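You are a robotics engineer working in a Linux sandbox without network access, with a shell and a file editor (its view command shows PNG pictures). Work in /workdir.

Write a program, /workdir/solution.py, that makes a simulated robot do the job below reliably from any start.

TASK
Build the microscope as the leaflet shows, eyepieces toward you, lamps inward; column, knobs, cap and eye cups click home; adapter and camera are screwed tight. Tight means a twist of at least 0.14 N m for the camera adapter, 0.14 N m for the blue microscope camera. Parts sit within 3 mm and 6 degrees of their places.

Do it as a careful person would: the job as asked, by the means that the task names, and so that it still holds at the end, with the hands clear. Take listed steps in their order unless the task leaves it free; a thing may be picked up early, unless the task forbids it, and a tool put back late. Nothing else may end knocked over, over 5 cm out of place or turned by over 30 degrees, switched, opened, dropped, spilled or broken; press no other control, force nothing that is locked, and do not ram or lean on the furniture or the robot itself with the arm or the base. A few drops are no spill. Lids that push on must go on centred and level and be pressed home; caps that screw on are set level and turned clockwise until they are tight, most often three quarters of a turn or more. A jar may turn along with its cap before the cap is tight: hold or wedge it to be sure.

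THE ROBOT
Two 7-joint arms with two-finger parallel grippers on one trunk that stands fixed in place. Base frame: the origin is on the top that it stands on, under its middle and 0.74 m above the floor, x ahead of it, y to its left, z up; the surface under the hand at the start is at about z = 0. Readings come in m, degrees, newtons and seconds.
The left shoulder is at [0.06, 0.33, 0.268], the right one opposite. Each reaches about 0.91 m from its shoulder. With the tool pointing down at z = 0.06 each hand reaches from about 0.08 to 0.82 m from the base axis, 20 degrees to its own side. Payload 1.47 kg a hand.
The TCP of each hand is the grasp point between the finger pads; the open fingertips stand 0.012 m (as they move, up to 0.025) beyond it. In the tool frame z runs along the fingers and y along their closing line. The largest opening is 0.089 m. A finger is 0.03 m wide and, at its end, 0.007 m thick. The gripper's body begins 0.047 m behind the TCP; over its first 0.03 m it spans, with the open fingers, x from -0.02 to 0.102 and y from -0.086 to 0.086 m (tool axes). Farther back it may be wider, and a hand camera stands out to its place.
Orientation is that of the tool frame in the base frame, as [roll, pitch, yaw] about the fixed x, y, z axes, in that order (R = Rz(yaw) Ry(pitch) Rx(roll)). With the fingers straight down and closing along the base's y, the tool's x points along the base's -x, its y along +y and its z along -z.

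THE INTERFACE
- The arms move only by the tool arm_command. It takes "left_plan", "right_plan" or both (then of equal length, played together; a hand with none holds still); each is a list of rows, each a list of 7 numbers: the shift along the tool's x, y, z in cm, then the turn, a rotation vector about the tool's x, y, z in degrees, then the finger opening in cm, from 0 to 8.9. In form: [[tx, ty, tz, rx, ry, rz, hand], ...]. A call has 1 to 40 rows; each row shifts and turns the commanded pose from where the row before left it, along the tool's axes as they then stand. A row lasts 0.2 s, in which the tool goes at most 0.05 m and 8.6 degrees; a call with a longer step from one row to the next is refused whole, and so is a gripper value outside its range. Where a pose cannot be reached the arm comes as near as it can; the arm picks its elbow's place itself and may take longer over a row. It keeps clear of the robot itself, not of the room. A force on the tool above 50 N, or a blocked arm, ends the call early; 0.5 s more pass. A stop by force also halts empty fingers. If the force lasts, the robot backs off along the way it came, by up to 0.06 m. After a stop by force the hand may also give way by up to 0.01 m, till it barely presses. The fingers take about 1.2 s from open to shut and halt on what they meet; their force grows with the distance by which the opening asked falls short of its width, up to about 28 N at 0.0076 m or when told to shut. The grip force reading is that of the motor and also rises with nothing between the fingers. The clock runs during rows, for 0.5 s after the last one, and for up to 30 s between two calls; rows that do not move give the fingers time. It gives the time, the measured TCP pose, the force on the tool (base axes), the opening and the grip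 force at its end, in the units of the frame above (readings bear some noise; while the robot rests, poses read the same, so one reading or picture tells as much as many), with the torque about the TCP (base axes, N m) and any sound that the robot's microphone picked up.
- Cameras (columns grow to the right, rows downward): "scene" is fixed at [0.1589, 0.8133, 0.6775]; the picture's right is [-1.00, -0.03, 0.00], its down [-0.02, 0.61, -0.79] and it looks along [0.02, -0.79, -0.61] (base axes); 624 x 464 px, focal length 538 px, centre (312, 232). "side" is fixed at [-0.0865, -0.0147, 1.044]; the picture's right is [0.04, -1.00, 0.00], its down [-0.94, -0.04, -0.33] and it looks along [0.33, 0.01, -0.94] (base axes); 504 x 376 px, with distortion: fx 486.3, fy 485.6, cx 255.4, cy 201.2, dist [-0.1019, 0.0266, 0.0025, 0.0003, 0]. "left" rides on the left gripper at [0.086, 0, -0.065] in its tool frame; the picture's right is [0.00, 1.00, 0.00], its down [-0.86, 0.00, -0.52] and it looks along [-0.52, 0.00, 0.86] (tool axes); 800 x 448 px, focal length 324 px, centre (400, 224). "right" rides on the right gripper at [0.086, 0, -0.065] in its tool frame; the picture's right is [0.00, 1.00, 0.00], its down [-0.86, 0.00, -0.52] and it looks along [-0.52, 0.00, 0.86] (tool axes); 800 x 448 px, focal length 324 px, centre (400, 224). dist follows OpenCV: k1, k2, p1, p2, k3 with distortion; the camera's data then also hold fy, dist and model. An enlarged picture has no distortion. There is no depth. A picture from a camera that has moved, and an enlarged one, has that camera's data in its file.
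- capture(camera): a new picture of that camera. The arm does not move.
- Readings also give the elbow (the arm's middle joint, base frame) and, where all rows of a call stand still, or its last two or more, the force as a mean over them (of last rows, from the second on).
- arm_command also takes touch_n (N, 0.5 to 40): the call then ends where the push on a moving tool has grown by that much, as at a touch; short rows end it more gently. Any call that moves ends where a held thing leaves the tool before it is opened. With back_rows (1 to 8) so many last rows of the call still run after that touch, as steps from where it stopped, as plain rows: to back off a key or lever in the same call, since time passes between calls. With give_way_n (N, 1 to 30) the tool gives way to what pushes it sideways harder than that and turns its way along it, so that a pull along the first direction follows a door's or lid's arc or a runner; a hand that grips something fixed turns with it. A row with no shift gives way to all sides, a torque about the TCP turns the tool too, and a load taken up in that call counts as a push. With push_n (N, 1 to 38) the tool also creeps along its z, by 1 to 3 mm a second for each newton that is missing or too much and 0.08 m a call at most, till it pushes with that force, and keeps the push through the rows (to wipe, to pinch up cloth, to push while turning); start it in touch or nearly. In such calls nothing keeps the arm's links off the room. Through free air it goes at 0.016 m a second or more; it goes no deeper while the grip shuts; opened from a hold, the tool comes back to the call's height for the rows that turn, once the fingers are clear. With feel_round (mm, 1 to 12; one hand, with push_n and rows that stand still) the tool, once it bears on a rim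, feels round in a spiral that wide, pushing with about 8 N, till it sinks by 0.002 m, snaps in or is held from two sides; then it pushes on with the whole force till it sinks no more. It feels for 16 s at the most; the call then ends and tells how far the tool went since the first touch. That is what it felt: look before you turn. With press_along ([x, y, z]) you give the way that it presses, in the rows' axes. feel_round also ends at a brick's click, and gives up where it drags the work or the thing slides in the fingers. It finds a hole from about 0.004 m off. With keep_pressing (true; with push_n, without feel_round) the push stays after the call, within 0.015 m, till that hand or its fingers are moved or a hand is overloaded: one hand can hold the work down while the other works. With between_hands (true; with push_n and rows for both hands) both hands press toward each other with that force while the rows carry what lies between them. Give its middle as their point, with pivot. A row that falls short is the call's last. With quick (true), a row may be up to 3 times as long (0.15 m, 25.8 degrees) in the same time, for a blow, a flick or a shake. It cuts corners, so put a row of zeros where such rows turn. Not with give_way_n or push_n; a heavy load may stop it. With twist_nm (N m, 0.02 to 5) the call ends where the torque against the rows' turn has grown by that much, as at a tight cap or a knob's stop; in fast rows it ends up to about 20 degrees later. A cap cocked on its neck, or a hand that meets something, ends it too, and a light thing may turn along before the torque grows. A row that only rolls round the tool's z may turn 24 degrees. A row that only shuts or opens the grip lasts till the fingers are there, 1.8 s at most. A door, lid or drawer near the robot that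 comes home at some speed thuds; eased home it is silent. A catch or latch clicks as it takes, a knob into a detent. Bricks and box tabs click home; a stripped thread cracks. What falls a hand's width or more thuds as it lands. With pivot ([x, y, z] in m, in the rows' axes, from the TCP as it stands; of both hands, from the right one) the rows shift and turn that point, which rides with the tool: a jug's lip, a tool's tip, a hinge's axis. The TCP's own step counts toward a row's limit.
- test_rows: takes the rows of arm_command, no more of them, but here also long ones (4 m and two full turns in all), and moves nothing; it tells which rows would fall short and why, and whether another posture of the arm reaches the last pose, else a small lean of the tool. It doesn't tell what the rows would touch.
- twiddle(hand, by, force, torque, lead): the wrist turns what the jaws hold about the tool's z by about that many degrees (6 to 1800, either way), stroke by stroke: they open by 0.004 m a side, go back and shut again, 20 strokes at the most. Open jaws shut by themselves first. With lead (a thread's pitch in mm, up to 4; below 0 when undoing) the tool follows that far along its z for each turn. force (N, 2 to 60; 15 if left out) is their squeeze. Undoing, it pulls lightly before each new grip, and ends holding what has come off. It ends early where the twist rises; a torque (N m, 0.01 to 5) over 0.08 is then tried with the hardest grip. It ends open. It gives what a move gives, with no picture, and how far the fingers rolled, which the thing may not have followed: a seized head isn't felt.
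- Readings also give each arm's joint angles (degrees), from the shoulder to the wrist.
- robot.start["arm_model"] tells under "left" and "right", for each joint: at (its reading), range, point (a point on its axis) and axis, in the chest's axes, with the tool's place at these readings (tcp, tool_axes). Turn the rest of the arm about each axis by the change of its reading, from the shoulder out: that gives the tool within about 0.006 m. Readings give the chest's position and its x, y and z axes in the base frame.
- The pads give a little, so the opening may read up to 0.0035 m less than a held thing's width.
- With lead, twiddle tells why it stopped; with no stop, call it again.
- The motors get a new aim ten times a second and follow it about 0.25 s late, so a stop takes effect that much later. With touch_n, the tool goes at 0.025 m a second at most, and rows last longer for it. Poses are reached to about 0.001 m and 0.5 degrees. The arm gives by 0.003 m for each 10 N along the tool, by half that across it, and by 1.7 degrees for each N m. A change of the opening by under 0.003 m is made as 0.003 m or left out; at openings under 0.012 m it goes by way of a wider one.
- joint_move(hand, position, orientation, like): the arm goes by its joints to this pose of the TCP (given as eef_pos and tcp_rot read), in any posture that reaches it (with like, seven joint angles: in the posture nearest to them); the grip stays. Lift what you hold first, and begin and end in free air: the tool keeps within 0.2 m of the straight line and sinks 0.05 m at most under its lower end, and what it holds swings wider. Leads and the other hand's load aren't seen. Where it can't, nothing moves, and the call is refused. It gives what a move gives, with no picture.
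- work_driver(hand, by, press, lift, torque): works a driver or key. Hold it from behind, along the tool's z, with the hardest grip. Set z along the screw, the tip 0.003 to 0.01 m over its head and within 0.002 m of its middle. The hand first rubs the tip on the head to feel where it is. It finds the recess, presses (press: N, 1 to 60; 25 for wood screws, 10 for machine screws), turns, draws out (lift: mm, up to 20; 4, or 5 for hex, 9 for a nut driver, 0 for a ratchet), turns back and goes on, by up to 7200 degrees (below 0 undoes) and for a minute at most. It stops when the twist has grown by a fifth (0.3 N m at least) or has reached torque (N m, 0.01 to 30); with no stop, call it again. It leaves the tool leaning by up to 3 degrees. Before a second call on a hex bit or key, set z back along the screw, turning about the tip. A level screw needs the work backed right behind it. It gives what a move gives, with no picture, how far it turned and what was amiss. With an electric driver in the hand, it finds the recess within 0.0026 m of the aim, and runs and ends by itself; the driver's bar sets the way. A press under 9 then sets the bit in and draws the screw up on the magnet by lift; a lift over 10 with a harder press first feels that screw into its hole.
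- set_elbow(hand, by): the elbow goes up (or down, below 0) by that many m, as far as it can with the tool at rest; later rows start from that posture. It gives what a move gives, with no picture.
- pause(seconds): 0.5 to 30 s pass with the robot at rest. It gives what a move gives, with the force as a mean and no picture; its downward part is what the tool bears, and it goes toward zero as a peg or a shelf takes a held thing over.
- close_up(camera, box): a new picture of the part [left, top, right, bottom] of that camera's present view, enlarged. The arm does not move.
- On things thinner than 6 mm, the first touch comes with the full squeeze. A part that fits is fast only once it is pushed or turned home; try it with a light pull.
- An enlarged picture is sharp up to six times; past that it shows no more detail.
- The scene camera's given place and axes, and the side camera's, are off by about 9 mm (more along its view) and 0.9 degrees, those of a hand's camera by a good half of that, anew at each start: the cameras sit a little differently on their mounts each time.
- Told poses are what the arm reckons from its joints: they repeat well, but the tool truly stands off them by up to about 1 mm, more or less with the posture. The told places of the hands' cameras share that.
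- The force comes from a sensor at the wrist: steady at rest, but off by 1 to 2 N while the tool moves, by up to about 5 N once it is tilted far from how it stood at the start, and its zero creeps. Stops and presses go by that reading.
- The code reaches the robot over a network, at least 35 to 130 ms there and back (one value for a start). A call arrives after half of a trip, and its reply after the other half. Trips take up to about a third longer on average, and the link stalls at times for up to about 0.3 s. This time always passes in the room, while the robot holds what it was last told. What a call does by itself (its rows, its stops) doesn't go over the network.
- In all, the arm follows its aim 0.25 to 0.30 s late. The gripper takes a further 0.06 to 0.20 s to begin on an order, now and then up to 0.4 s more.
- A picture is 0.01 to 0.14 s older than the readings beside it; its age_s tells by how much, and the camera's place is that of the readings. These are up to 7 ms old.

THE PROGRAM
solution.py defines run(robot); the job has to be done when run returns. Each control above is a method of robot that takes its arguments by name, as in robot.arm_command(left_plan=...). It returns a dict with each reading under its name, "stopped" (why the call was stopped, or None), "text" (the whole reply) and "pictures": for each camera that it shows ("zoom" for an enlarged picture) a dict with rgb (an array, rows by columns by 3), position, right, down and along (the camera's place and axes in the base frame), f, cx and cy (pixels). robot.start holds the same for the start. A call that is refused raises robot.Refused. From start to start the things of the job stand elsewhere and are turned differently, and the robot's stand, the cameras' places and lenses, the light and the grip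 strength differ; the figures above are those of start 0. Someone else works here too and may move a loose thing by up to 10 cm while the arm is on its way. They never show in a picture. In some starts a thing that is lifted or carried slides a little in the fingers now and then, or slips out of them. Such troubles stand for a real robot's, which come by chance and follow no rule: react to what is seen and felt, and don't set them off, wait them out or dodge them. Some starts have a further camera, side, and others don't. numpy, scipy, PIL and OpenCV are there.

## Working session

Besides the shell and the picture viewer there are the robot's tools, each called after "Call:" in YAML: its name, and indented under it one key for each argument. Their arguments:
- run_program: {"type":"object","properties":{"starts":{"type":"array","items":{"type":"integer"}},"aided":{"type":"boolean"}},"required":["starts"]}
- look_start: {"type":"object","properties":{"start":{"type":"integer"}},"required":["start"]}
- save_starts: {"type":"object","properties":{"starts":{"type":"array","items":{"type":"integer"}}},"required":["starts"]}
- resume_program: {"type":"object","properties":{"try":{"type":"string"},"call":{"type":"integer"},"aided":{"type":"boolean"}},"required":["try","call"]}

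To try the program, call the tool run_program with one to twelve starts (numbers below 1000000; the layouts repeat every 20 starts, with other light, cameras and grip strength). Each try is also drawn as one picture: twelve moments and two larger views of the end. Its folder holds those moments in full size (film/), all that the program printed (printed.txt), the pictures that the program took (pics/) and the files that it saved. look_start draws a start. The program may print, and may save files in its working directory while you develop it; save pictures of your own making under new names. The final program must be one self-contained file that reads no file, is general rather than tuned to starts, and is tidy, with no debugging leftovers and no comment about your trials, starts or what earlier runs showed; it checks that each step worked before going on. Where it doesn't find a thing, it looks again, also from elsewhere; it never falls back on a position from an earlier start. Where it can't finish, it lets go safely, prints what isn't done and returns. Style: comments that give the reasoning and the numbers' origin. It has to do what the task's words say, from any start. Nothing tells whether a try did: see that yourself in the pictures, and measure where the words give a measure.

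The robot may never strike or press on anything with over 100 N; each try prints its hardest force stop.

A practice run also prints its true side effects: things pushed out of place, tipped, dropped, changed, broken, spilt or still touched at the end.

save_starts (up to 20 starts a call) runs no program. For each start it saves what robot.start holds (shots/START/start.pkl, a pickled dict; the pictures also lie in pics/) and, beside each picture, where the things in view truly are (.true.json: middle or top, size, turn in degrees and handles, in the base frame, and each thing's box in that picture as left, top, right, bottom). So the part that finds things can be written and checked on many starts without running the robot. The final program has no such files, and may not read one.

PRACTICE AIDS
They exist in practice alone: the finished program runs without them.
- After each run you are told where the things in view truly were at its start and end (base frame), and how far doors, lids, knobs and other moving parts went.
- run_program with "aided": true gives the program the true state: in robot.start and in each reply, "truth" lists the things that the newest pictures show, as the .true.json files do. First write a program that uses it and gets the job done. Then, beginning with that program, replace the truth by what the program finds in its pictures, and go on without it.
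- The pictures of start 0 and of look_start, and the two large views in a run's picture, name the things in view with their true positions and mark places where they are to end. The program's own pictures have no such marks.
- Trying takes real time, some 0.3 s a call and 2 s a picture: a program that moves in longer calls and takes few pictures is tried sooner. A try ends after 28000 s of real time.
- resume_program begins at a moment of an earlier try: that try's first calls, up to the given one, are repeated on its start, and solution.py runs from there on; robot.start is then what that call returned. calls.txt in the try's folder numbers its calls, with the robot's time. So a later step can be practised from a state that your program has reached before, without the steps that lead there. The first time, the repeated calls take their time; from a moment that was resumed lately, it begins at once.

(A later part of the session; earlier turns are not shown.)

```bash
cd /workdir; cat src/p8*.py | head -520
```

```text
# ----------------------------------------------------------------------------------------
# The job.
# ----------------------------------------------------------------------------------------

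RESTS, CLICKS, SCREWS, WAITS = range(4)   # how a part is made fast; a knob waits for its fellow


class Seat:
    """Where a part belongs: `at` in the frame of what it's `on`. It goes in by `depth`."""

    def __init__(self, name, kind, on, at, depth, finish=RESTS):
        self.name, self.kind, self.on, self.at, self.depth, self.finish = name, kind, on, at, depth, finish
        # The optics hang far out in front of the column, and a few newtons more unclick it.
        self.steadied = kind in (OBJECTIVE, HEAD, ADAPTER, CAMERA, EYEPIECE, CUP)


SIDES = (("left", 1), ("right", -1))
STEPS = [
    Seat("stage plate", PLATE, "base", shift(), 4),
    *[Seat(f"{side} clip", CLIP, "base", shift(38, 34 * y, 1) @ turn(z=35 * y), 9) for side, y in SIDES[::-1]],
    Seat("column", COLUMN, "base", shift(113), 26, CLICKS),
    Seat("spacer", SPACER, "column", shift(z=26), 152),
    Seat("focus arm", ARM, "column", shift(z=68), 110),
    *[Seat(f"{side} knob", KNOB, "focus arm", shift(-30, 27.5 * y, 22) @ turn(z=90 * y), 9.5, WAITS)
      for side, y in SIDES],
    Seat("column cap", CAP, "column", shift(z=170), 8, CLICKS),
    *[Seat(f"{side} lamp", LAMP, "base", shift(-6, 68 * y) @ turn(z=90 * y), 18) for side, y in SIDES],
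    Seat("objective", OBJECTIVE, "focus arm", shift(-113, 0, 2), 40),
    Seat("head", HEAD, "objective", shift(z=30), 22),
    Seat("camera adapter", ADAPTER, "head", PORT, 6, SCREWS),
    Seat("camera", CAMERA, "camera adapter", shift(z=26), 6, SCREWS),
    *[Seat(f"{side} eyepiece", EYEPIECE, "head", TUBES[side] @ shift(z=-21), 21) for side, _ in SIDES],
    *[Seat(f"{side} eye cup", CUP, f"{side} eyepiece", shift(z=42), 7, CLICKS) for side, _ in SIDES],
]
SEATS = {seat.name: seat for seat in STEPS}

# Spots on the head's sides: pushed on a flank it swings with the focus arm, on a tube's cheek it turns.
FLANKS = {side: (0, 27.8 * y, 48) for side, y in SIDES}
CHEEKS = {side: apply(TUBES[side], (0, 15.4 * y, -7)) for side, y in SIDES}

SPARE = 14     # the fingers open this much wider than what they take
TIGHT = 0.2    # N m: the task's 0.14, and three times the noise of the torque reading
TRIES = 8
NO_ROOM = 50   # the cost of a grasp that would hit something
HEMMED_IN = 8  # that of one with 1.5 mm of room
GONE = "isn't to be seen in its place"


@functools.lru_cache
def hand_points(width):
    """Points on the fingers, open and shut on this width, and on the rest of the hand."""
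    return np.vstack([fingers(width + SPARE).skin(5), fingers(width).skin(5)]), palm(width + SPARE).skin(10)


def column_grasp(hand):
    """The tool in the column's frame: from the hand's own side and nearly level, between the focus
    arm and the cap, with the camera underneath and out of the other hand's way."""
    side = hand.chain.side
    return shift(0, -5 * side, 143) @ facing_down(90 * side) @ turn(y=-75) @ shift(z=-fingertip(20))


class Job(Bench):
    def __init__(self, robot):
        super().__init__(robot)
        self.built = {"base": self.base}
        self.busy = self.hands[0]   # the other hand is parked, or steadies the column
        self.barred = []            # hands and grasps that led nowhere in this step
        self.postures = {}          # those that have been worked out
        self.doubts = []            # what couldn't be made sure of
        self.unheard = 0            # clicks that were given up on

    def home(self, seat):
        """The pose of a seat, as its parent was last seen."""
        return self.built[seat.on].pose @ seat.at

    def seated(self, seat):
        return self.home(seat) @ turn(y=-seat.kind.sags)

    def square_up(self):
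        """Notes each built part as its seat holds it. That tells its depth and its tilt better than
        a picture does, and leaves it 2 mm of play at most."""
        for seat in STEPS[:len(self.built) - 1]:
            part, kind = self.built[seat.name], seat.kind
            error, middle = inv(self.seated(seat)) @ part.pose, kind.model.middle
            aside = np.clip(apply(error, middle) - middle, -2, 2) * (1 - kind.way)
            yaw = wrap(heading(error), kind.repeat) if kind.repeat else 0
            self.place(part, self.seated(seat) @ shift(*(middle + aside)) @ turn(z=yaw) @ shift(*-middle))

    # --- Choosing a grasp ---

    def kept_free(self, seat):
        """The room that either hand needs to steady the column during this step."""
        return [(model, self.built["column"].pose @ column_grasp(hand))
                for hand in self.hands for model in (fingers(20), palm(20)) if seat.steadied]

    def crowding(self, part, pose, grasp, up, beside=()):
        """The cost of how little room a grasp has, with the part in this pose and a little way up."""
        tool, (tips, back) = pose @ grasp.tool, hand_points(grasp.width)
        tips, back = apply(tool, tips), apply(tool, back)
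        room = back[:, 2].min() - TRAY
        if room < 0 or tips[:, 2].min() < TRAY + 0.5:
            return NO_ROOM
        room = min(room, clearance(back, [(part.kind.model, pose)]))
        for rise in (0, 40):
            if room >= 0:
                room = clearance(np.vstack([tips, back]) + rise * up, [*self.bodies(part), *beside], min(room, 10))
        return max(0, (10 - room) / 3) ** 2 + NO_ROOM * (room < 0)

    def choose(self, parts, grasps, ends, outward, seat=None):
        """Which of these parts to take, with which hand and grasp, and to which of these poses,
        which are come to from outward: the choice with most room at both ends, the easiest
        postures and the least change of hands."""
        crowded, options, best = {}, [], (NO_ROOM,)
        beside = self.kept_free(seat) if seat else []

        def once(known, label, tool, work, *arguments):
            key = label, *np.round(tool[:3].ravel(), 1)
            if key not in known:
                known[key] = work(*arguments)
            return known[key]

        def posture(hand, tool, approach):
            return once(self.postures, (hand, *approach), tool, hand.chain.posture, [shift(*approach) @ tool, tool])

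        for part, grasp in itertools.product(parts, grasps):
            first, crowding = part.pose @ grasp.tool, self.crowding(part, part.pose, grasp, part.up)
            for end in ends if crowding < NO_ROOM else ():
                last = end @ grasp.tool
                slant = sum((max(0, 135 - lean(tool)) / 15) ** 2 for tool in (first, last))
                cost = grasp.cost + crowding + slant + 0.3 * (wrap(heading(first) - heading(last)) / 180) ** 2
                options.append((cost, part, grasp, end, first, last))

        for cost, part, grasp, end, first, last in sorted(options, key=lambda option: option[0]):
            if cost < best[0]:
                cost += once(crowded, grasp.width, last, self.crowding, part, end, grasp, outward / norm(outward), beside)
            for hand in self.hands if cost < best[0] else ():
                taking = posture(hand, first, 100 * part.up)
                setting = taking and posture(hand, last, outward)
                if setting:
                    across = max(0, -hand.chain.side * first[1, 3]) / 120   # the other arm may be in the way
                    total = (cost + taking[0] + setting[0] + across ** 2 + 0.5 * (hand is not self.busy)
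                             + 3 * bool(beside and hand.steadying)
                             + 10 * self.barred.count((hand, grasp.tool.tobytes())))
                    if seat and seat.finish == SCREWS:   # the first stroke should be a long one
                        total += 8 * (1 - hand.chain.stroke(setting[1][-1]) / 350) ** 2
                    if total < best[0]:
                        best = total, part, hand, grasp, end
        if best[0] >= NO_ROOM:
            raise NoRoom("there's no room to take it or to set it in")
        return best[1:]

    # --- Taking a part ---

    def sees(self, part, shots):
        """Measures a part that the hand is coming to. Unless it stands flat it may lean a little."""
        if part.fallen:
            spread = (3, 3, 2, 5, 5, 5)
        else:
            spread = (3, 3, 0.7, *[0.7 if part.kind.holder or part.seat else 0.05] * 2, 4)
        return self.measure(part, shots, shift(*part.pose[:3, 3]), spread)

    def come_over(self, hand, part, grasp, opening, steadied=False):
        """Brings the hand over a part and looks at it. Gives the shot, if the part is still there."""
        other, self.busy = self.other(hand), hand
        hand.withdraw()
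        if steadied:
            self.steady(other)
        elif not (other.steadying and self.on_own_side(hand, part.pose)):
            self.park(other)
        hand.grip(opening)
        self.travel(hand, shift(*(70 * part.up)) @ part.pose @ grasp.tool, part.pose @ grasp.tool)
        hand.way_out = [hand.pose]
        shot = hand.look(apply(part.pose, part.kind.model.skin(10)))
        return shot if self.sees(part, [shot]) else None

    def on_own_side(self, hand, pose):
        return hand.chain.side * (pose[1, 3] - self.base.pose[1, 3]) > 100

    def pick(self, hand, part, grasp):
        """Grasps a part and lifts it free. It's looked at from above and again between the fingers,
        since someone may have moved it meanwhile."""
        far = self.come_over(hand, part, grasp, grasp.width + SPARE)
        if far:
            tool = part.pose @ grasp.tool
            stopped = hand.move(shift(*(55 * part.up)) @ tool, tool, stride=5, touch_n=6)
            near = hand.look(apply(part.pose, part.kind.model.skin(10)))
        if not (far and self.sees(part, [near]) and self.sees(part, [far, near])):
            part.lose(part.pose)
            raise Failure("it isn't where it was seen")
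        self.barred.append((hand, grasp.tool.tobytes()))
        if stopped:
            raise Failure("the hand met something on its way down")
        if norm((inv(hand.pose) @ part.pose @ grasp.tool)[:3, 3]) > 1.2:
            hand.reach(part.pose @ grasp.tool, stride=2)

        hand.grip(part.kind.squeezed)
        if not -5 < hand.width - grasp.width < 3:
            width = hand.width
            hand.grip(grasp.width + SPARE)
            part.lose(part.pose)
            raise Failure(f"the fingers closed to {width:.0f} mm instead of {grasp.width:.0f}")
        # The pads centre it and square it, but leave it as it is along their faces.
        hand.hold = twist(untwist(inv(hand.pose) @ part.pose @ grasp.tool) * (1, 0, 1, 0, 1, 0)) @ inv(grasp.tool)
        if part.seat:
            way, length = part.pose[:3, :3] @ part.kind.way, part.seat.depth
        else:
            way, length = UP, part.kind.sunk * (not part.fallen)
            part.source = part.pose
        seat, part.pose, part.seat, hand.part, hand.slipped = part.seat, None, None, part, False
        if hand.nudge(way, [4] * (int(length / 4) + 2), touch_n=25):
            self.let_go(hand, seat)
            raise Failure("it doesn't come away")
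        hand.way_out = []

    def take(self, seat):
        """Takes a part for this seat, once it's found, stands upright and has room round it."""
        kind = seat.kind
        parts = [thing for thing in self.things if thing.kind is kind and thing.parent is None]
        for part in parts:
            if part.pose is None:
                self.find_again(part)
            for _ in range(4):
                if part.fallen:
                    self.set_up(part)
            if not (part.seat or kind.holder) and self.least_crowding(part, part.pose) > HEMMED_IN:
                self.shove(part)
        parts = [part for part in parts if part.seat is seat] or parts   # one that sits wrong is in the way
        home = self.home(seat) @ shift(*(kind.way * (kind.drops + 1)))
        outward = home[:3, :3] @ (kind.way * (seat.depth + 20) + 70 * UP)
        part, hand, grasp, end = self.choose(parts, kind.grasps, [home @ spin for spin in kind.turns], outward, seat)
        part.turned, part.chances = inv(home) @ end, 2
        self.pick(hand, part, grasp)

    # --- Parts that have fallen, or are hemmed in ---

    def free_places(self, part, tilt):
        """Poses with this tilt in which a part can be put down. There's sure to be tray where it was
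        laid out itself, and where those were that have been built in; the most open spots serve."""
        if part.kind is CLIP and not tilt:   # it stands only in its holder
            return [part.laid @ turn(z=yaw) for yaw in range(0, 360, 45)]
        skin, others = part.kind.model.skin(8), self.bodies(part)
        spots = [np.r_[apply(thing.laid, thing.kind.model.middle)[:2], 0] for thing in self.things
                 if (thing is part or thing.parent) and not thing.kind.holder]
        spots = spots or [np.r_[part.laid[:2, 3], 0]]
        spots.sort(key=lambda spot: -clearance([spot + 20 * UP], others, 120) + norm(spot - part.laid[:3, 3]) / 20)
        poses = [shift(*spot) @ turn(z=yaw) @ rest for spot in spots[:3] for yaw in range(0, 360, 45)
                 for rest in part.kind.rests(TRAY, [tilt], 90)]
        return [pose for pose in poses if clearance(apply(pose, skin), others) > 5]

    def set_up(self, part):
        """Stands a fallen part up. Where the hand can't tip it so far at one go, it's laid on its side
        in a place from where it can; and where it can't be taken at all, it's dragged into the open."""
        lies, upright = part.pose, self.free_places(part, 0)

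        def move(start, ends):
            part.pose = start
            try:
                return self.choose([part], part.grasps, ends, 45 * UP)
            except NoRoom:
                return None
            finally:
                part.pose = lies

        choice = move(lies, [end @ spin for end in upright for spin in (part.kind.spins if part.kind is KNOB else [np.eye(4)])])
        for pose in self.free_places(part, 90) if self.least_crowding(part, lies) < NO_ROOM else ():
            if not choice:
                choice = move(lies, [pose @ spin for spin in part.kind.spins])
                choice = choice and move(pose, upright) and choice
        if choice:
            self.lay(*choice)
        else:
            self.shove(part)

    def lay(self, part, hand, grasp, end):
        part.chances = 0
        self.pick(hand, part, grasp)
        part.source = end
        self.put_back(hand)

    def least_crowding(self, part, pose, grasps=None):
        return min([NO_ROOM] + [self.crowding(part, pose, grasp, UP) for grasp in grasps or part.grasps])

    def shove(self, part):
        """Drags a part to where there's room round it, with shut fingertips on its top."""
        skin, others = apply(part.pose, part.kind.model.skin(5)), self.bodies(part)
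        gap, holds = min(1, clearance(skin, others) - 2), part.grasps[::len(part.grasps) // 40 + 1]

        def cost(way):
            if min(clearance(skin + share * way, others) for share in np.linspace(0.2, 1, 5)) < gap:
                return np.inf
            end = shift(*way) @ part.pose   # where it was laid out there is tray under it
            return self.least_crowding(part, end, holds) + (norm(way) + norm(end[:3, 3] - part.laid[:3, 3])) / 40

        way = min((length * turn(z=yaw)[:3, 0] for length in (15, 30, 45, 60) for yaw in ANY_WAY), key=cost)
        top = skin[skin[:, 2] > skin[:, 2].max() - 1].mean(0)
        presses = [Grasp(inv(part.pose) @ shift(*top) @ facing_down(yaw), 0, 0) for yaw in ANY_WAY]
        _, hand, grasp, _ = self.choose([part], presses, [shift(*way) @ part.pose], 70 * UP)
        if not self.come_over(hand, part, grasp, 0):
            part.lose(part.pose)
            raise Failure("it isn't where it was seen")
        self.touch_down(hand, part, grasp)
        hand.way_out = [shift(*(way + 70 * UP)) @ hand.pose]
        hand.move(shift(*way) @ hand.pose, stride=3, push_n=5)
        part.pose = shift(*way) @ part.pose
        hand.withdraw()

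    def touch_down(self, hand, part, grasp):
        hand.reach(shift(*(10 * part.up)) @ part.pose @ grasp.tool, stride=5, touch_n=6)
        hand.move(shift(*(-4 * part.up)) @ part.pose @ grasp.tool, stride=1, touch_n=3)

    # --- Setting it in ---

    def check_hold(self, hand, shot=None):
        """Measures how the part lies between the pads, where it can only slide and swing.
        Gives the share of its edges that were met."""
        model = hand.part.kind.model
        shot = shot or hand.look(apply(hand.pose @ hand.hold, model.skin(10)))
        best, met = refine(model, shot.tool @ hand.hold, [shot], shot.tool, (0.4, 0.3, 0.4, 0.2, 0.5, 0.2),
                           reaches=(2, 1, 0.5, 0.5))
        for swung, slid in itertools.product((0, 10, -10), (0, 4, 8, 12)):
            if met > 0.85:
                break
            guess = shift(z=-slid) @ shot.tool @ turn(y=swung) @ hand.hold
            found, found_met = refine(model, guess, [shot], shot.tool, (2, 0.3, 3, 0.3, 6, 0.3))
            if found_met > met + 0.1:
                best, met = found, found_met
        hand.hold = inv(shot.tool) @ best
        return met

    def let_go(self, hand, seat=None):
        """Opens the fingers and backs away from what they held."""
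        part, hand.part = hand.part, None
        part.pose, part.seat = hand.pose @ hand.hold, seat
        hand.grip(hand.width + SPARE - 2 + (3 if part.kind.squeezed else 0))
        hand.way_out = [shift(*(part.up * max(70, part.seat.depth if part.seat else 0))) @ hand.pose]

    def steady(self, hand):
        """Takes hold of the column and leans on it. Its click comes undone at about 1.7 N m, and the optics'
        weight makes up to 1.3 of that. Drawing it back by 9 N bears as much; pushing down keeps the base put."""
        column = self.built["column"]
        if not hand.steadying:
            self.other(hand).withdraw()
            hand.withdraw()
            hand.grip(40)
            tool = column.pose @ column_grasp(hand)
            self.travel(hand, tool @ shift(z=-55), tool)
            hand.way_out = [hand.pose]
            shot = hand.look(points_round(apply(column.pose, (0, 0, 143)), 35))
            seen, met = refine(COLUMN.model, column.pose, [shot], column.pose, (2, *[0.1] * 5), self.bodies(column))
            hand.reach((seen if met > SURE else column.pose) @ shift(1) @ column_grasp(hand), stride=5, touch_n=4)
            hand.idle = hand.force
            hand.grip(0)
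            if abs(hand.width - 20) > 4:
                hand.grip(40)
                raise Failure("the fingers missed the column")
            hand.steadying = True
        hand.bear(9 * column.pose[:3, 0] - 12 * UP, hand.idle, 0.22)

    def sees_parent(self, seat, shots):
        """Measures what the seat is on."""
        parent = self.built[seat.on]
        mouth = self.home(seat) @ shift(*(seat.kind.way * seat.depth))
        return self.measure(parent, shots, shift(*mouth[:3, 3]), (3, 3, 0.7, 0.1, 0.1, 1))

    def put(self, hand, seat):
        """Carries the part to its seat, sets it in, makes it fast and lets go of it."""
        part, kind = hand.part, seat.kind

        def tool(out, up=0):
            return self.home(seat) @ part.turned @ shift(*(kind.way * out + up * UP)) @ inv(hand.hold)

        def about_mouth():
            return apply(self.home(seat), points_round(kind.way * seat.depth, 40))

        other = self.other(hand)
        if not other.steadying:
            self.park(other)
        # The steep view from far tells where the seat is, and the slanted one from near how high.
        above = tool(seat.depth + 20, 70)
        view = self.viewpoint(hand, self.built[seat.on], above, about_mouth().mean(0), self.kept_free(seat))
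        self.travel(hand, view, above, tool(0))
        if seat.steadied:
            self.steady(other)
        shots = [hand.look(about_mouth())]
        if not self.sees_parent(seat, shots):
            self.find_stand()
            raise Failure(f"the {seat.on} isn't where it was")
        hand.reach(tool(seat.depth + 20, 65))
        hand.way_out = [hand.pose]
        hand.reach(tool(seat.depth + 20, 40), tool(seat.depth + 18), stride=5, touch_n=6)
        shots.append(hand.look([*about_mouth(), *apply(hand.pose @ hand.hold, kind.model.skin(10))]))
        self.sees_parent(seat, shots)
        self.check_hold(hand, shots[-1])
        hand.reach(tool(seat.depth + 11), stride=3, touch_n=5)
        hand.way_out.insert(0, hand.pose)
        if kind.squeezed:   # rubber settles between the pads, so it's measured once more
            self.check_hold(hand)
        way = self.home(seat)[:3, :3] @ kind.way
        hand.creep(tool(seat.depth + 2), way)

        if seat.finish == SCREWS:
            self.screw(hand, way)
        else:
            self.slide_in(hand, shift(*(way * kind.drops)) @ self.home(seat), way, seat.depth - kind.drops, kind.slack)
        if seat.finish == CLICKS and not kind.squeezed:   # a soft part would slide up between the pads
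            self.push(hand, -way, kind.clicks_at, 1)
        self.let_go(hand, seat)
        part.parent, self.built[seat.name] = self.built[seat.on], part
        self.square_up()
        hand.withdraw()

    def slide_in(self, hand, home, way, depth, slack):
        """Lowers the part till it bears. Where that is on the mouth's rim, it's tried a little to
        each side, and then the robot feels round, which rocks the stand more. The arm follows a
        quarter of a second late, so it creeps wherever a touch is to be expected."""
        def short():
            return ((hand.pose @ hand.hold)[:3, 3] - home[:3, 3]) @ way

        def lower(touch):
            out, rows = short(), []
            while out > -6:
                rows.append(4 if 9 < out < depth - 4 else 1)
                out -= rows[-1]
            hand.nudge(-way, rows, touch_n=touch)

        gentle, start = hand.part.kind.gentle, hand.pose
        lower(gentle)
        for angle in (0, 180, 60, 240, 120, 300):
            if short() < max(slack, depth - 4):
                break
            aside = turn(*(way * angle))[:3, :3] @ np.cross(way, home[:3, 1])
            hand.nudge(way, [2] * 2)
            hand.creep(shift(*(1.3 * aside - 0.5 * way)) @ start, way, 2)
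            lower(gentle)
        for touch in (gentle + 1, gentle + 3):
            if short() > max(slack, depth - 4):
                hand.rest(push_n=gentle, feel_round=4, press_along=(hand.pose[:3, :3].T @ -way).tolist())
            if short() > slack:
                lower(touch)
        if short() > slack:
            raise Failure(f"it sticks {short():.0f} mm short of home")

    def put_back(self, hand):
        """Sets the part down on the tray, or in its holder there."""
        part = hand.part
        sunk = part.kind.sunk * (norm(part.source[:3, 3] - part.laid[:3, 3]) < 5)

        def tool(up):
            return shift(z=up) @ part.source @ inv(hand.hold)

        if not self.on_own_side(hand, part.source):
            self.park(self.other(hand))
        self.travel(hand, tool(sunk + 40), tool(0))
        hand.way_out = [hand.pose]
        self.check_hold(hand)
        hand.move(tool(sunk + 11), stride=4, touch_n=6)
        hand.creep(tool(sunk + 2), UP)
        with contextlib.suppress(Failure):   # wherever it has come to bear, it's looked at before it's taken again
            self.slide_in(hand, part.source, UP, sunk, 3)
        self.let_go(hand)
        part.pose = part.source
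        hand.withdraw()

    # --- Making it fast ---

    def unclicked(self):
        """How many of the joints that click have not been heard to, or have been heard to come undone."""
        finishes = [SEATS[name].finish for name in self.built if name in SEATS]
        due = finishes.count(CLICKS) + 2 * (finishes.count(WAITS) == 2)
        return due - self.link.sounds.count("snap") + self.link.sounds.count("pop") - self.unheard

    def push(self, hand, way, forces, coming=0):
        """Presses harder and harder till something clicks, unless all is clicked already, with
        so many clicks coming besides. After each stop the hand eases off by itself."""
        snaps = self.link.sounds.count("snap")
        for force in forces:
            if self.unclicked() + coming > 0 and self.link.sounds.count("snap") == snaps:
                hand.nudge(way, [1] * int(4 + 0.7 * force), touch_n=force)   # arm and stand give 0.6 mm a newton

    def press(self, seat):
        """Presses a part that sits in its seat home, with the fingertips."""
        part = self.built[seat.name]
        _, hand, grasp, _ = self.choose([part], seat.kind.presses, [part.pose], 70 * part.up, seat)
        if not self.come_over(hand, part, grasp, grasp.width, seat.steadied):
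            self.find_stand()
            self.look_for_stray(seat)
            raise Failure(f"the {seat.name} {GONE}")
        self.touch_down(hand, part, grasp)
        # A tube stands off the head's axis, so a push along it would turn the head; this one aims inward.
        inward = self.base.pose[:3, 1] * apply(inv(self.base.pose), part.pose[:3, 3])[1] / -300
        self.push(hand, inward - part.up, [force + 4 for force in seat.kind.clicks_at])
        hand.withdraw()
        self.square_up()

    def press_knobs(self):
        """Presses both knobs home at once. Pressed from one side, the base would slide away, so
        each hand's shut fingers lean on one knob's face and the two pushes are kept alike."""
        knobs = [self.built[f"{hand.name} knob"] for hand in self.hands]
        ways = [-knob.pose[:3, 0] for knob in knobs]

        def tool(knob, out, up=0):
            return (knob.pose @ shift(17.5 + out, 0, up) @ facing_down() @ turn(y=-30)
                    @ shift(PAD, 0, -fingertip(0)))

        def advance(*steps):
            self.link.call("arm_command", **{
                f"{hand.name}_plan": hand.rows([np.r_[hand.pose[:3, :3].T @ way * length, 0, 0, 0] for length in lengths])
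                for hand, way, lengths in zip(self.hands, ways, steps)})

        for hand, knob in sorted(zip(self.hands, knobs), key=lambda pair: pair[0] is not self.busy):
            hand.grip(0)
            self.travel(hand, tool(knob, 50, 40), tool(knob, 0))
            hand.way_out = [tool(knob, 35)]
        for hand, knob, way in zip(self.hands, knobs, ways):
            hand.reach(tool(knob, 8))
            hand.nudge(way, [1] * 14, touch_n=2)
        for _ in range(30):
            pushes = np.array([-hand.force @ way for hand, way in zip(self.hands, ways)])
```

```bash
cd /workdir; sed -n 520,780p src/p8*.py
```

```text
            pushes = np.array([-hand.force @ way for hand, way in zip(self.hands, ways)])
            if self.unclicked() <= 0 or pushes.max() > 32:
                break
            advance(*[(step, 0, 0) for step in 0.8 + np.clip(0.15 * (pushes[::-1] - pushes), -0.8, 0.8)])
        advance(*[[-2] * 10] * 2)
        for hand in self.hands:
            hand.withdraw()

    def secure(self, seat):
        """Presses what may not be clicked till all is. That is this step's part, unless something
        was last heard to come undone: that is most likely the column."""
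        top = SEATS["column cap" if "column cap" in self.built else "column"]
        own = [seat] if seat.finish in (CLICKS, WAITS) else []
        for suspect in own * (self.link.sounds[-1:] != ["pop"]) + [top, *own, top, SEATS["right knob"]]:
            if self.unclicked() > 0 and suspect.name in self.built:
                self.press_knobs() if suspect.finish == WAITS else self.press(suspect)
        if self.unclicked() > 0:
            self.doubts.append(f"a click is missing since the {seat.name}")
        self.unheard += self.unclicked()

    def screw(self, hand, way):
        """Sets the part on its thread and turns it, stroke by stroke, till it's tight. The least
        offset from the thread's axis would rock the stand, so the part finds the thread by itself,
        between loosened fingers, and the wrist gives way while it turns."""
        def roll(step, count, **options):
            return hand.send([(0, 0, 0, 0, 0, step)] * int(count), **options)

        def take_hold():
            hand.grip(0)
            if hand.width < width - 5:
                hand.part.lose(hand.pose)
                hand.part = None
                hand.grip(width + SPARE)
                raise Failure("it's gone from its thread")

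        def tighten():
            """The head sits loose in the objective and would turn along at 0.12 N m. The thread is 22 mm
            behind the head's axis, so a push of 5 N to the left there holds as much again."""
            start = hand.pose
            hand.bear(5 * self.base.pose[:3, 1], idle_force, 0.6)
            for _ in range(10):
                roll(1, 2)
                twist_now = hand.reading("moment") @ way - idle_twist
                if twist_now > TIGHT:
                    break
            hand.move(shift(*(start[:3, 3] - hand.pose[:3, 3])) @ hand.pose, stride=1)
            return twist_now > TIGHT

        width = hand.width
        hand.grip(width + 4)
        hand.nudge(-way, [1] * 4)
        idle_force, idle_twist, height = hand.force, hand.reading("moment") @ way, hand.pose[2, 3]
        take_hold()
        turned, caught = 0, False
        for _ in range(12):
            if hand.chain.stroke(hand.joints) < 70:
                if not caught and not hand.nudge(way, [0.5] * 12, touch_n=2):
                    raise Failure("it doesn't catch its thread")
                caught = True
                back, pose = 90 * int((hand.chain.stroke(-hand.joints) - 10) / 90), hand.pose
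                hand.grip(1.3 * width + 8)   # clear of a square's corners
                roll(-22.5, back / 22.5)
                hand.reach(shift(z=height - turned / 360 - pose[2, 3]) @ pose @ turn(z=-back))   # 1 mm a turn
                take_hold()
            ahead = hand.chain.stroke(hand.joints)
            # Running down takes about 0.04 N m; then the twist rises by 0.015 N m a degree.
            stopped = roll(4, (ahead - 40) / 4, push_n=2, give_way_n=1.5, twist_nm=0.08)
            turned += ahead - hand.chain.stroke(hand.joints)
            if stopped and tighten():
                if turned > 250:
                    return
                roll(-6, turned / 6 + 5)
                raise Failure("it jams at the start of its thread")
        self.doubts.append(f"the {hand.part.kind.name} doesn't get tight")

    # --- Checking, and trying again ---

    def misfit(self, seat, shots):
        """What these shots show to be wrong with a part in its seat. The limits are the task's
        3 mm and 6 degrees, less what a measurement may be off."""
        part = self.built[seat.name]
        pose = part.pose
        self.sees_parent(seat, shots)
        part.pose = pose
        if not self.measure(part, shots, pose, (1, 1, 1, 0.7, 0.7, 3)):
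            return GONE
        error = inv(self.seated(seat)) @ part.pose
        off = norm(apply(error, seat.kind.model.middle) - seat.kind.model.middle)
        if seat.kind in (CLIP, LAMP) and abs(heading(error)) > 3.5:
            return f"is turned by {heading(error):.0f} degrees"
        if off > (2.6 if seat.finish == RESTS else 5) or lean(error) > 4:
            return f"sits {off:.1f} mm and {lean(error):.0f} degrees off"
        return None

    def confirm(self, hand, seat):
        """Looks at the part now that the fingers are off it, and from the side too if it seems wrong."""
        part, start = self.built[seat.name], hand.pose
        around = apply(part.pose, points_round(part.kind.model.middle, part.kind.model.radius + 12))
        shots = [hand.look(around)]
        wrong = self.misfit(seat, shots)
        for aside in (50, -50) if wrong else ():
            pose = start @ shift(0, aside, -25)
            if hand.chain.posture([start, pose]) and self.room_at(hand, pose) > 15:
                hand.reach(pose)
                return self.misfit(seat, shots + [hand.look(around)])
        return wrong

    def look_for_stray(self, seat):
        """If the last part that was built is found lying about, its step begins anew."""
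        part, stray = self.built[seat.name], Thing(seat.kind)
        if seat is STEPS[len(self.built) - 2] and self.look_round(stray, part.pose):
            del self.built[seat.name]
            part.pose, part.seat, part.parent = stray.pose, None, None
            raise Failure("it has fallen out of its place")

    def astray(self):
        """How far the head is turned anticlockwise, and how far it stands to the left of the stage.
        It sits loose in the objective, and the focus arm has a degree of play on the column."""
        error = inv(self.base.pose) @ self.built["head"].pose
        return heading(error), error[1, 3]

    def look_at_head(self):
        """Measures the head against the base, in one picture from in front and above."""
        hand, head = self.busy, self.built["head"]
        poses = {yaw: self.base.pose @ shift(-10, 0, 340) @ facing_down(180 + yaw) for yaw in (0, 30, -30, 60, -60)}
        yaw = min(poses, key=lambda yaw: (hand.chain.posture([poses[yaw]]) or [np.inf])[0] + abs(yaw) / 30)
        self.travel(hand, poses[yaw])
        shots = [hand.look([*apply(head.pose, HEAD.model.skin(20)), *apply(self.base.pose, points_round(UP, 80))])]
        self.measure(self.base, shots, self.base.pose, (1, 1, 0.3, 0.01, 0.01, 0.3))
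        if not self.measure(head, shots, head.pose, (1.5, 1.5, 0.7, 0.1, 0.1, 3)):
            self.find_stand()

    def nudge_head(self, hand, spot, beyond):
        """Pushes with shut fingers on a spot on the head's side, till that is so far beyond where it belongs."""
        head, side, (turned, aside) = self.built["head"], hand.chain.side, self.astray()
        straight = head.pose @ shift(0, -aside) @ turn(z=-turned)
        tool = straight @ shift(*spot) @ facing_down(75 * side) @ turn(y=-78) @ shift(PAD, 0, -fingertip(0))
        tool = tool @ shift(z=clearance(apply(tool, fingers(0).skin(2)), [(HEAD.model, straight)]))
        sticks_out = max(0, side * apply(inv(straight) @ head.pose, spot)[1] - abs(spot[1]))
        self.busy = hand
        self.steady(self.other(hand))
        hand.grip(0)
        self.travel(hand, tool @ shift(z=-50 - sticks_out), tool)
        hand.way_out = [hand.pose]
        hand.reach(tool @ shift(z=-8 - sticks_out), stride=5, touch_n=3)
        hand.move(tool @ shift(z=beyond), stride=1, touch_n=8)
        hand.withdraw()

    def straighten_head(self):
        """Screwing, and pushing into the tubes, may have turned the head or swung it aside.
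        A push that falls short is made deeper the next time: the stand gives, too."""
        pushed = []
        for _ in range(6):
            self.look_at_head()
            turned, aside = self.astray()
            if abs(turned) > 3:
                hand, spots = self.hands[int(turned > 0)], CHEEKS
            elif abs(aside) > 2.2:
                hand, spots = self.hands[int(aside < 0)], FLANKS
            else:
                return
            pushed.append((hand, spots is CHEEKS))
            self.nudge_head(hand, spots[hand.name], pushed.count(pushed[-1]) * (1.5 if spots is CHEEKS else 0.7))
        self.doubts.append("the head may not stand straight")

    def find_stand(self):
        """Finds the base again, and with it all that is built on it."""
        self.fixtures.append(UNSEEN)
        try:
            shots = self.sweep(spots_round(self.base.pose), points_round(apply(self.base.pose, (20, 0, 60)), 130))
        finally:
            self.fixtures.pop()
        if shots and not self.measure(self.base, shots, self.base.pose, (3, 3, 0.5, 0.01, 0.01, 2)):
            for pose in Overview(shots).find(BASE, []):
                self.place(self.base, pose)
        self.square_up()
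        if "head" in self.built:
            self.measure(self.built["head"], shots, self.built["head"].pose, (2, 2, 1, 0.1, 0.1, 5))

    def recover(self, hand):
        """Brings a hand into free air and sees whether it still has its part. A part that keeps
        missing its seat is put back, to be taken in another way."""
        part, pose, slipped = hand.part, hand.pose, hand.slipped
        hand.slipped = False
        try:
            hand.withdraw()
            if part:
                hand.rest()
                # The fingers don't shut on rubber, so there only a look tells.
                if hand.width < 3 or part.kind.squeezed and self.check_hold(hand) < 0.5:
                    part.lose(pose)
                    hand.part = None
                    return
                part.chances -= not slipped
                if part.chances <= 0:
                    self.put_back(hand)
        except Failure as failure:
            print(f"While backing out: {failure}.")

    def do(self, seat):
        """One step of the leaflet, tried again where it goes wrong."""
        self.barred.clear()
        retakes = 2
        for _ in range(TRIES):
            try:
                if seat.name not in self.built:
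                    if not self.busy.part:
                        self.take(seat)
                    self.put(self.busy, seat)
                    wrong = self.confirm(self.busy, seat)
                    if wrong == GONE:
                        self.look_for_stray(seat)
                    elif wrong and seat.finish in (RESTS, WAITS) and retakes and self.unclicked() <= 0:
                        retakes -= 1
                        self.built.pop(seat.name).parent = None
                        raise Failure(f"it {wrong}")
                    if wrong and seat.finish in (RESTS, SCREWS):   # of the others the click tells
                        self.doubts.append(f"the {seat.name} {wrong}")
                    self.square_up()
                self.secure(seat)
                if seat.name in ("head", "camera", STEPS[-1].name):
                    self.straighten_head()
                if seat is STEPS[-1]:
                    self.other(self.busy).withdraw()
                self.secure(seat)
                return
            except DeadEnd:
                raise
            except Failure as failure:
                print(f"The {seat.name}: {failure}.")
                for hand in (self.busy, self.other(self.busy)):
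                    self.recover(hand)
        raise Failure(f"the {seat.name} couldn't be fitted in {TRIES} tries")

    def clear_hands(self):
        """Puts down what is still held, and takes both hands away."""
        for hand in (self.busy, self.other(self.busy)):
            try:
                if hand.part:
                    self.put_back(hand)
                self.park(hand)
            except Failure as failure:
                print(f"The {hand.name} hand stays where it is: {failure}.")


def run(robot):
    job = Job(robot)
    try:
        job.survey()
        for seat in STEPS:
            job.do(seat)
    except Failure as failure:
        print(f"Stopping: {failure}.")
    job.clear_hands()
    undone = [seat.name for seat in STEPS if seat.name not in job.built]
    print(f"Not done: {', '.join(undone)}." if undone else "All parts are fitted.")
    for doubt in job.doubts:
        print(f"Not sure: {doubt}.")
```

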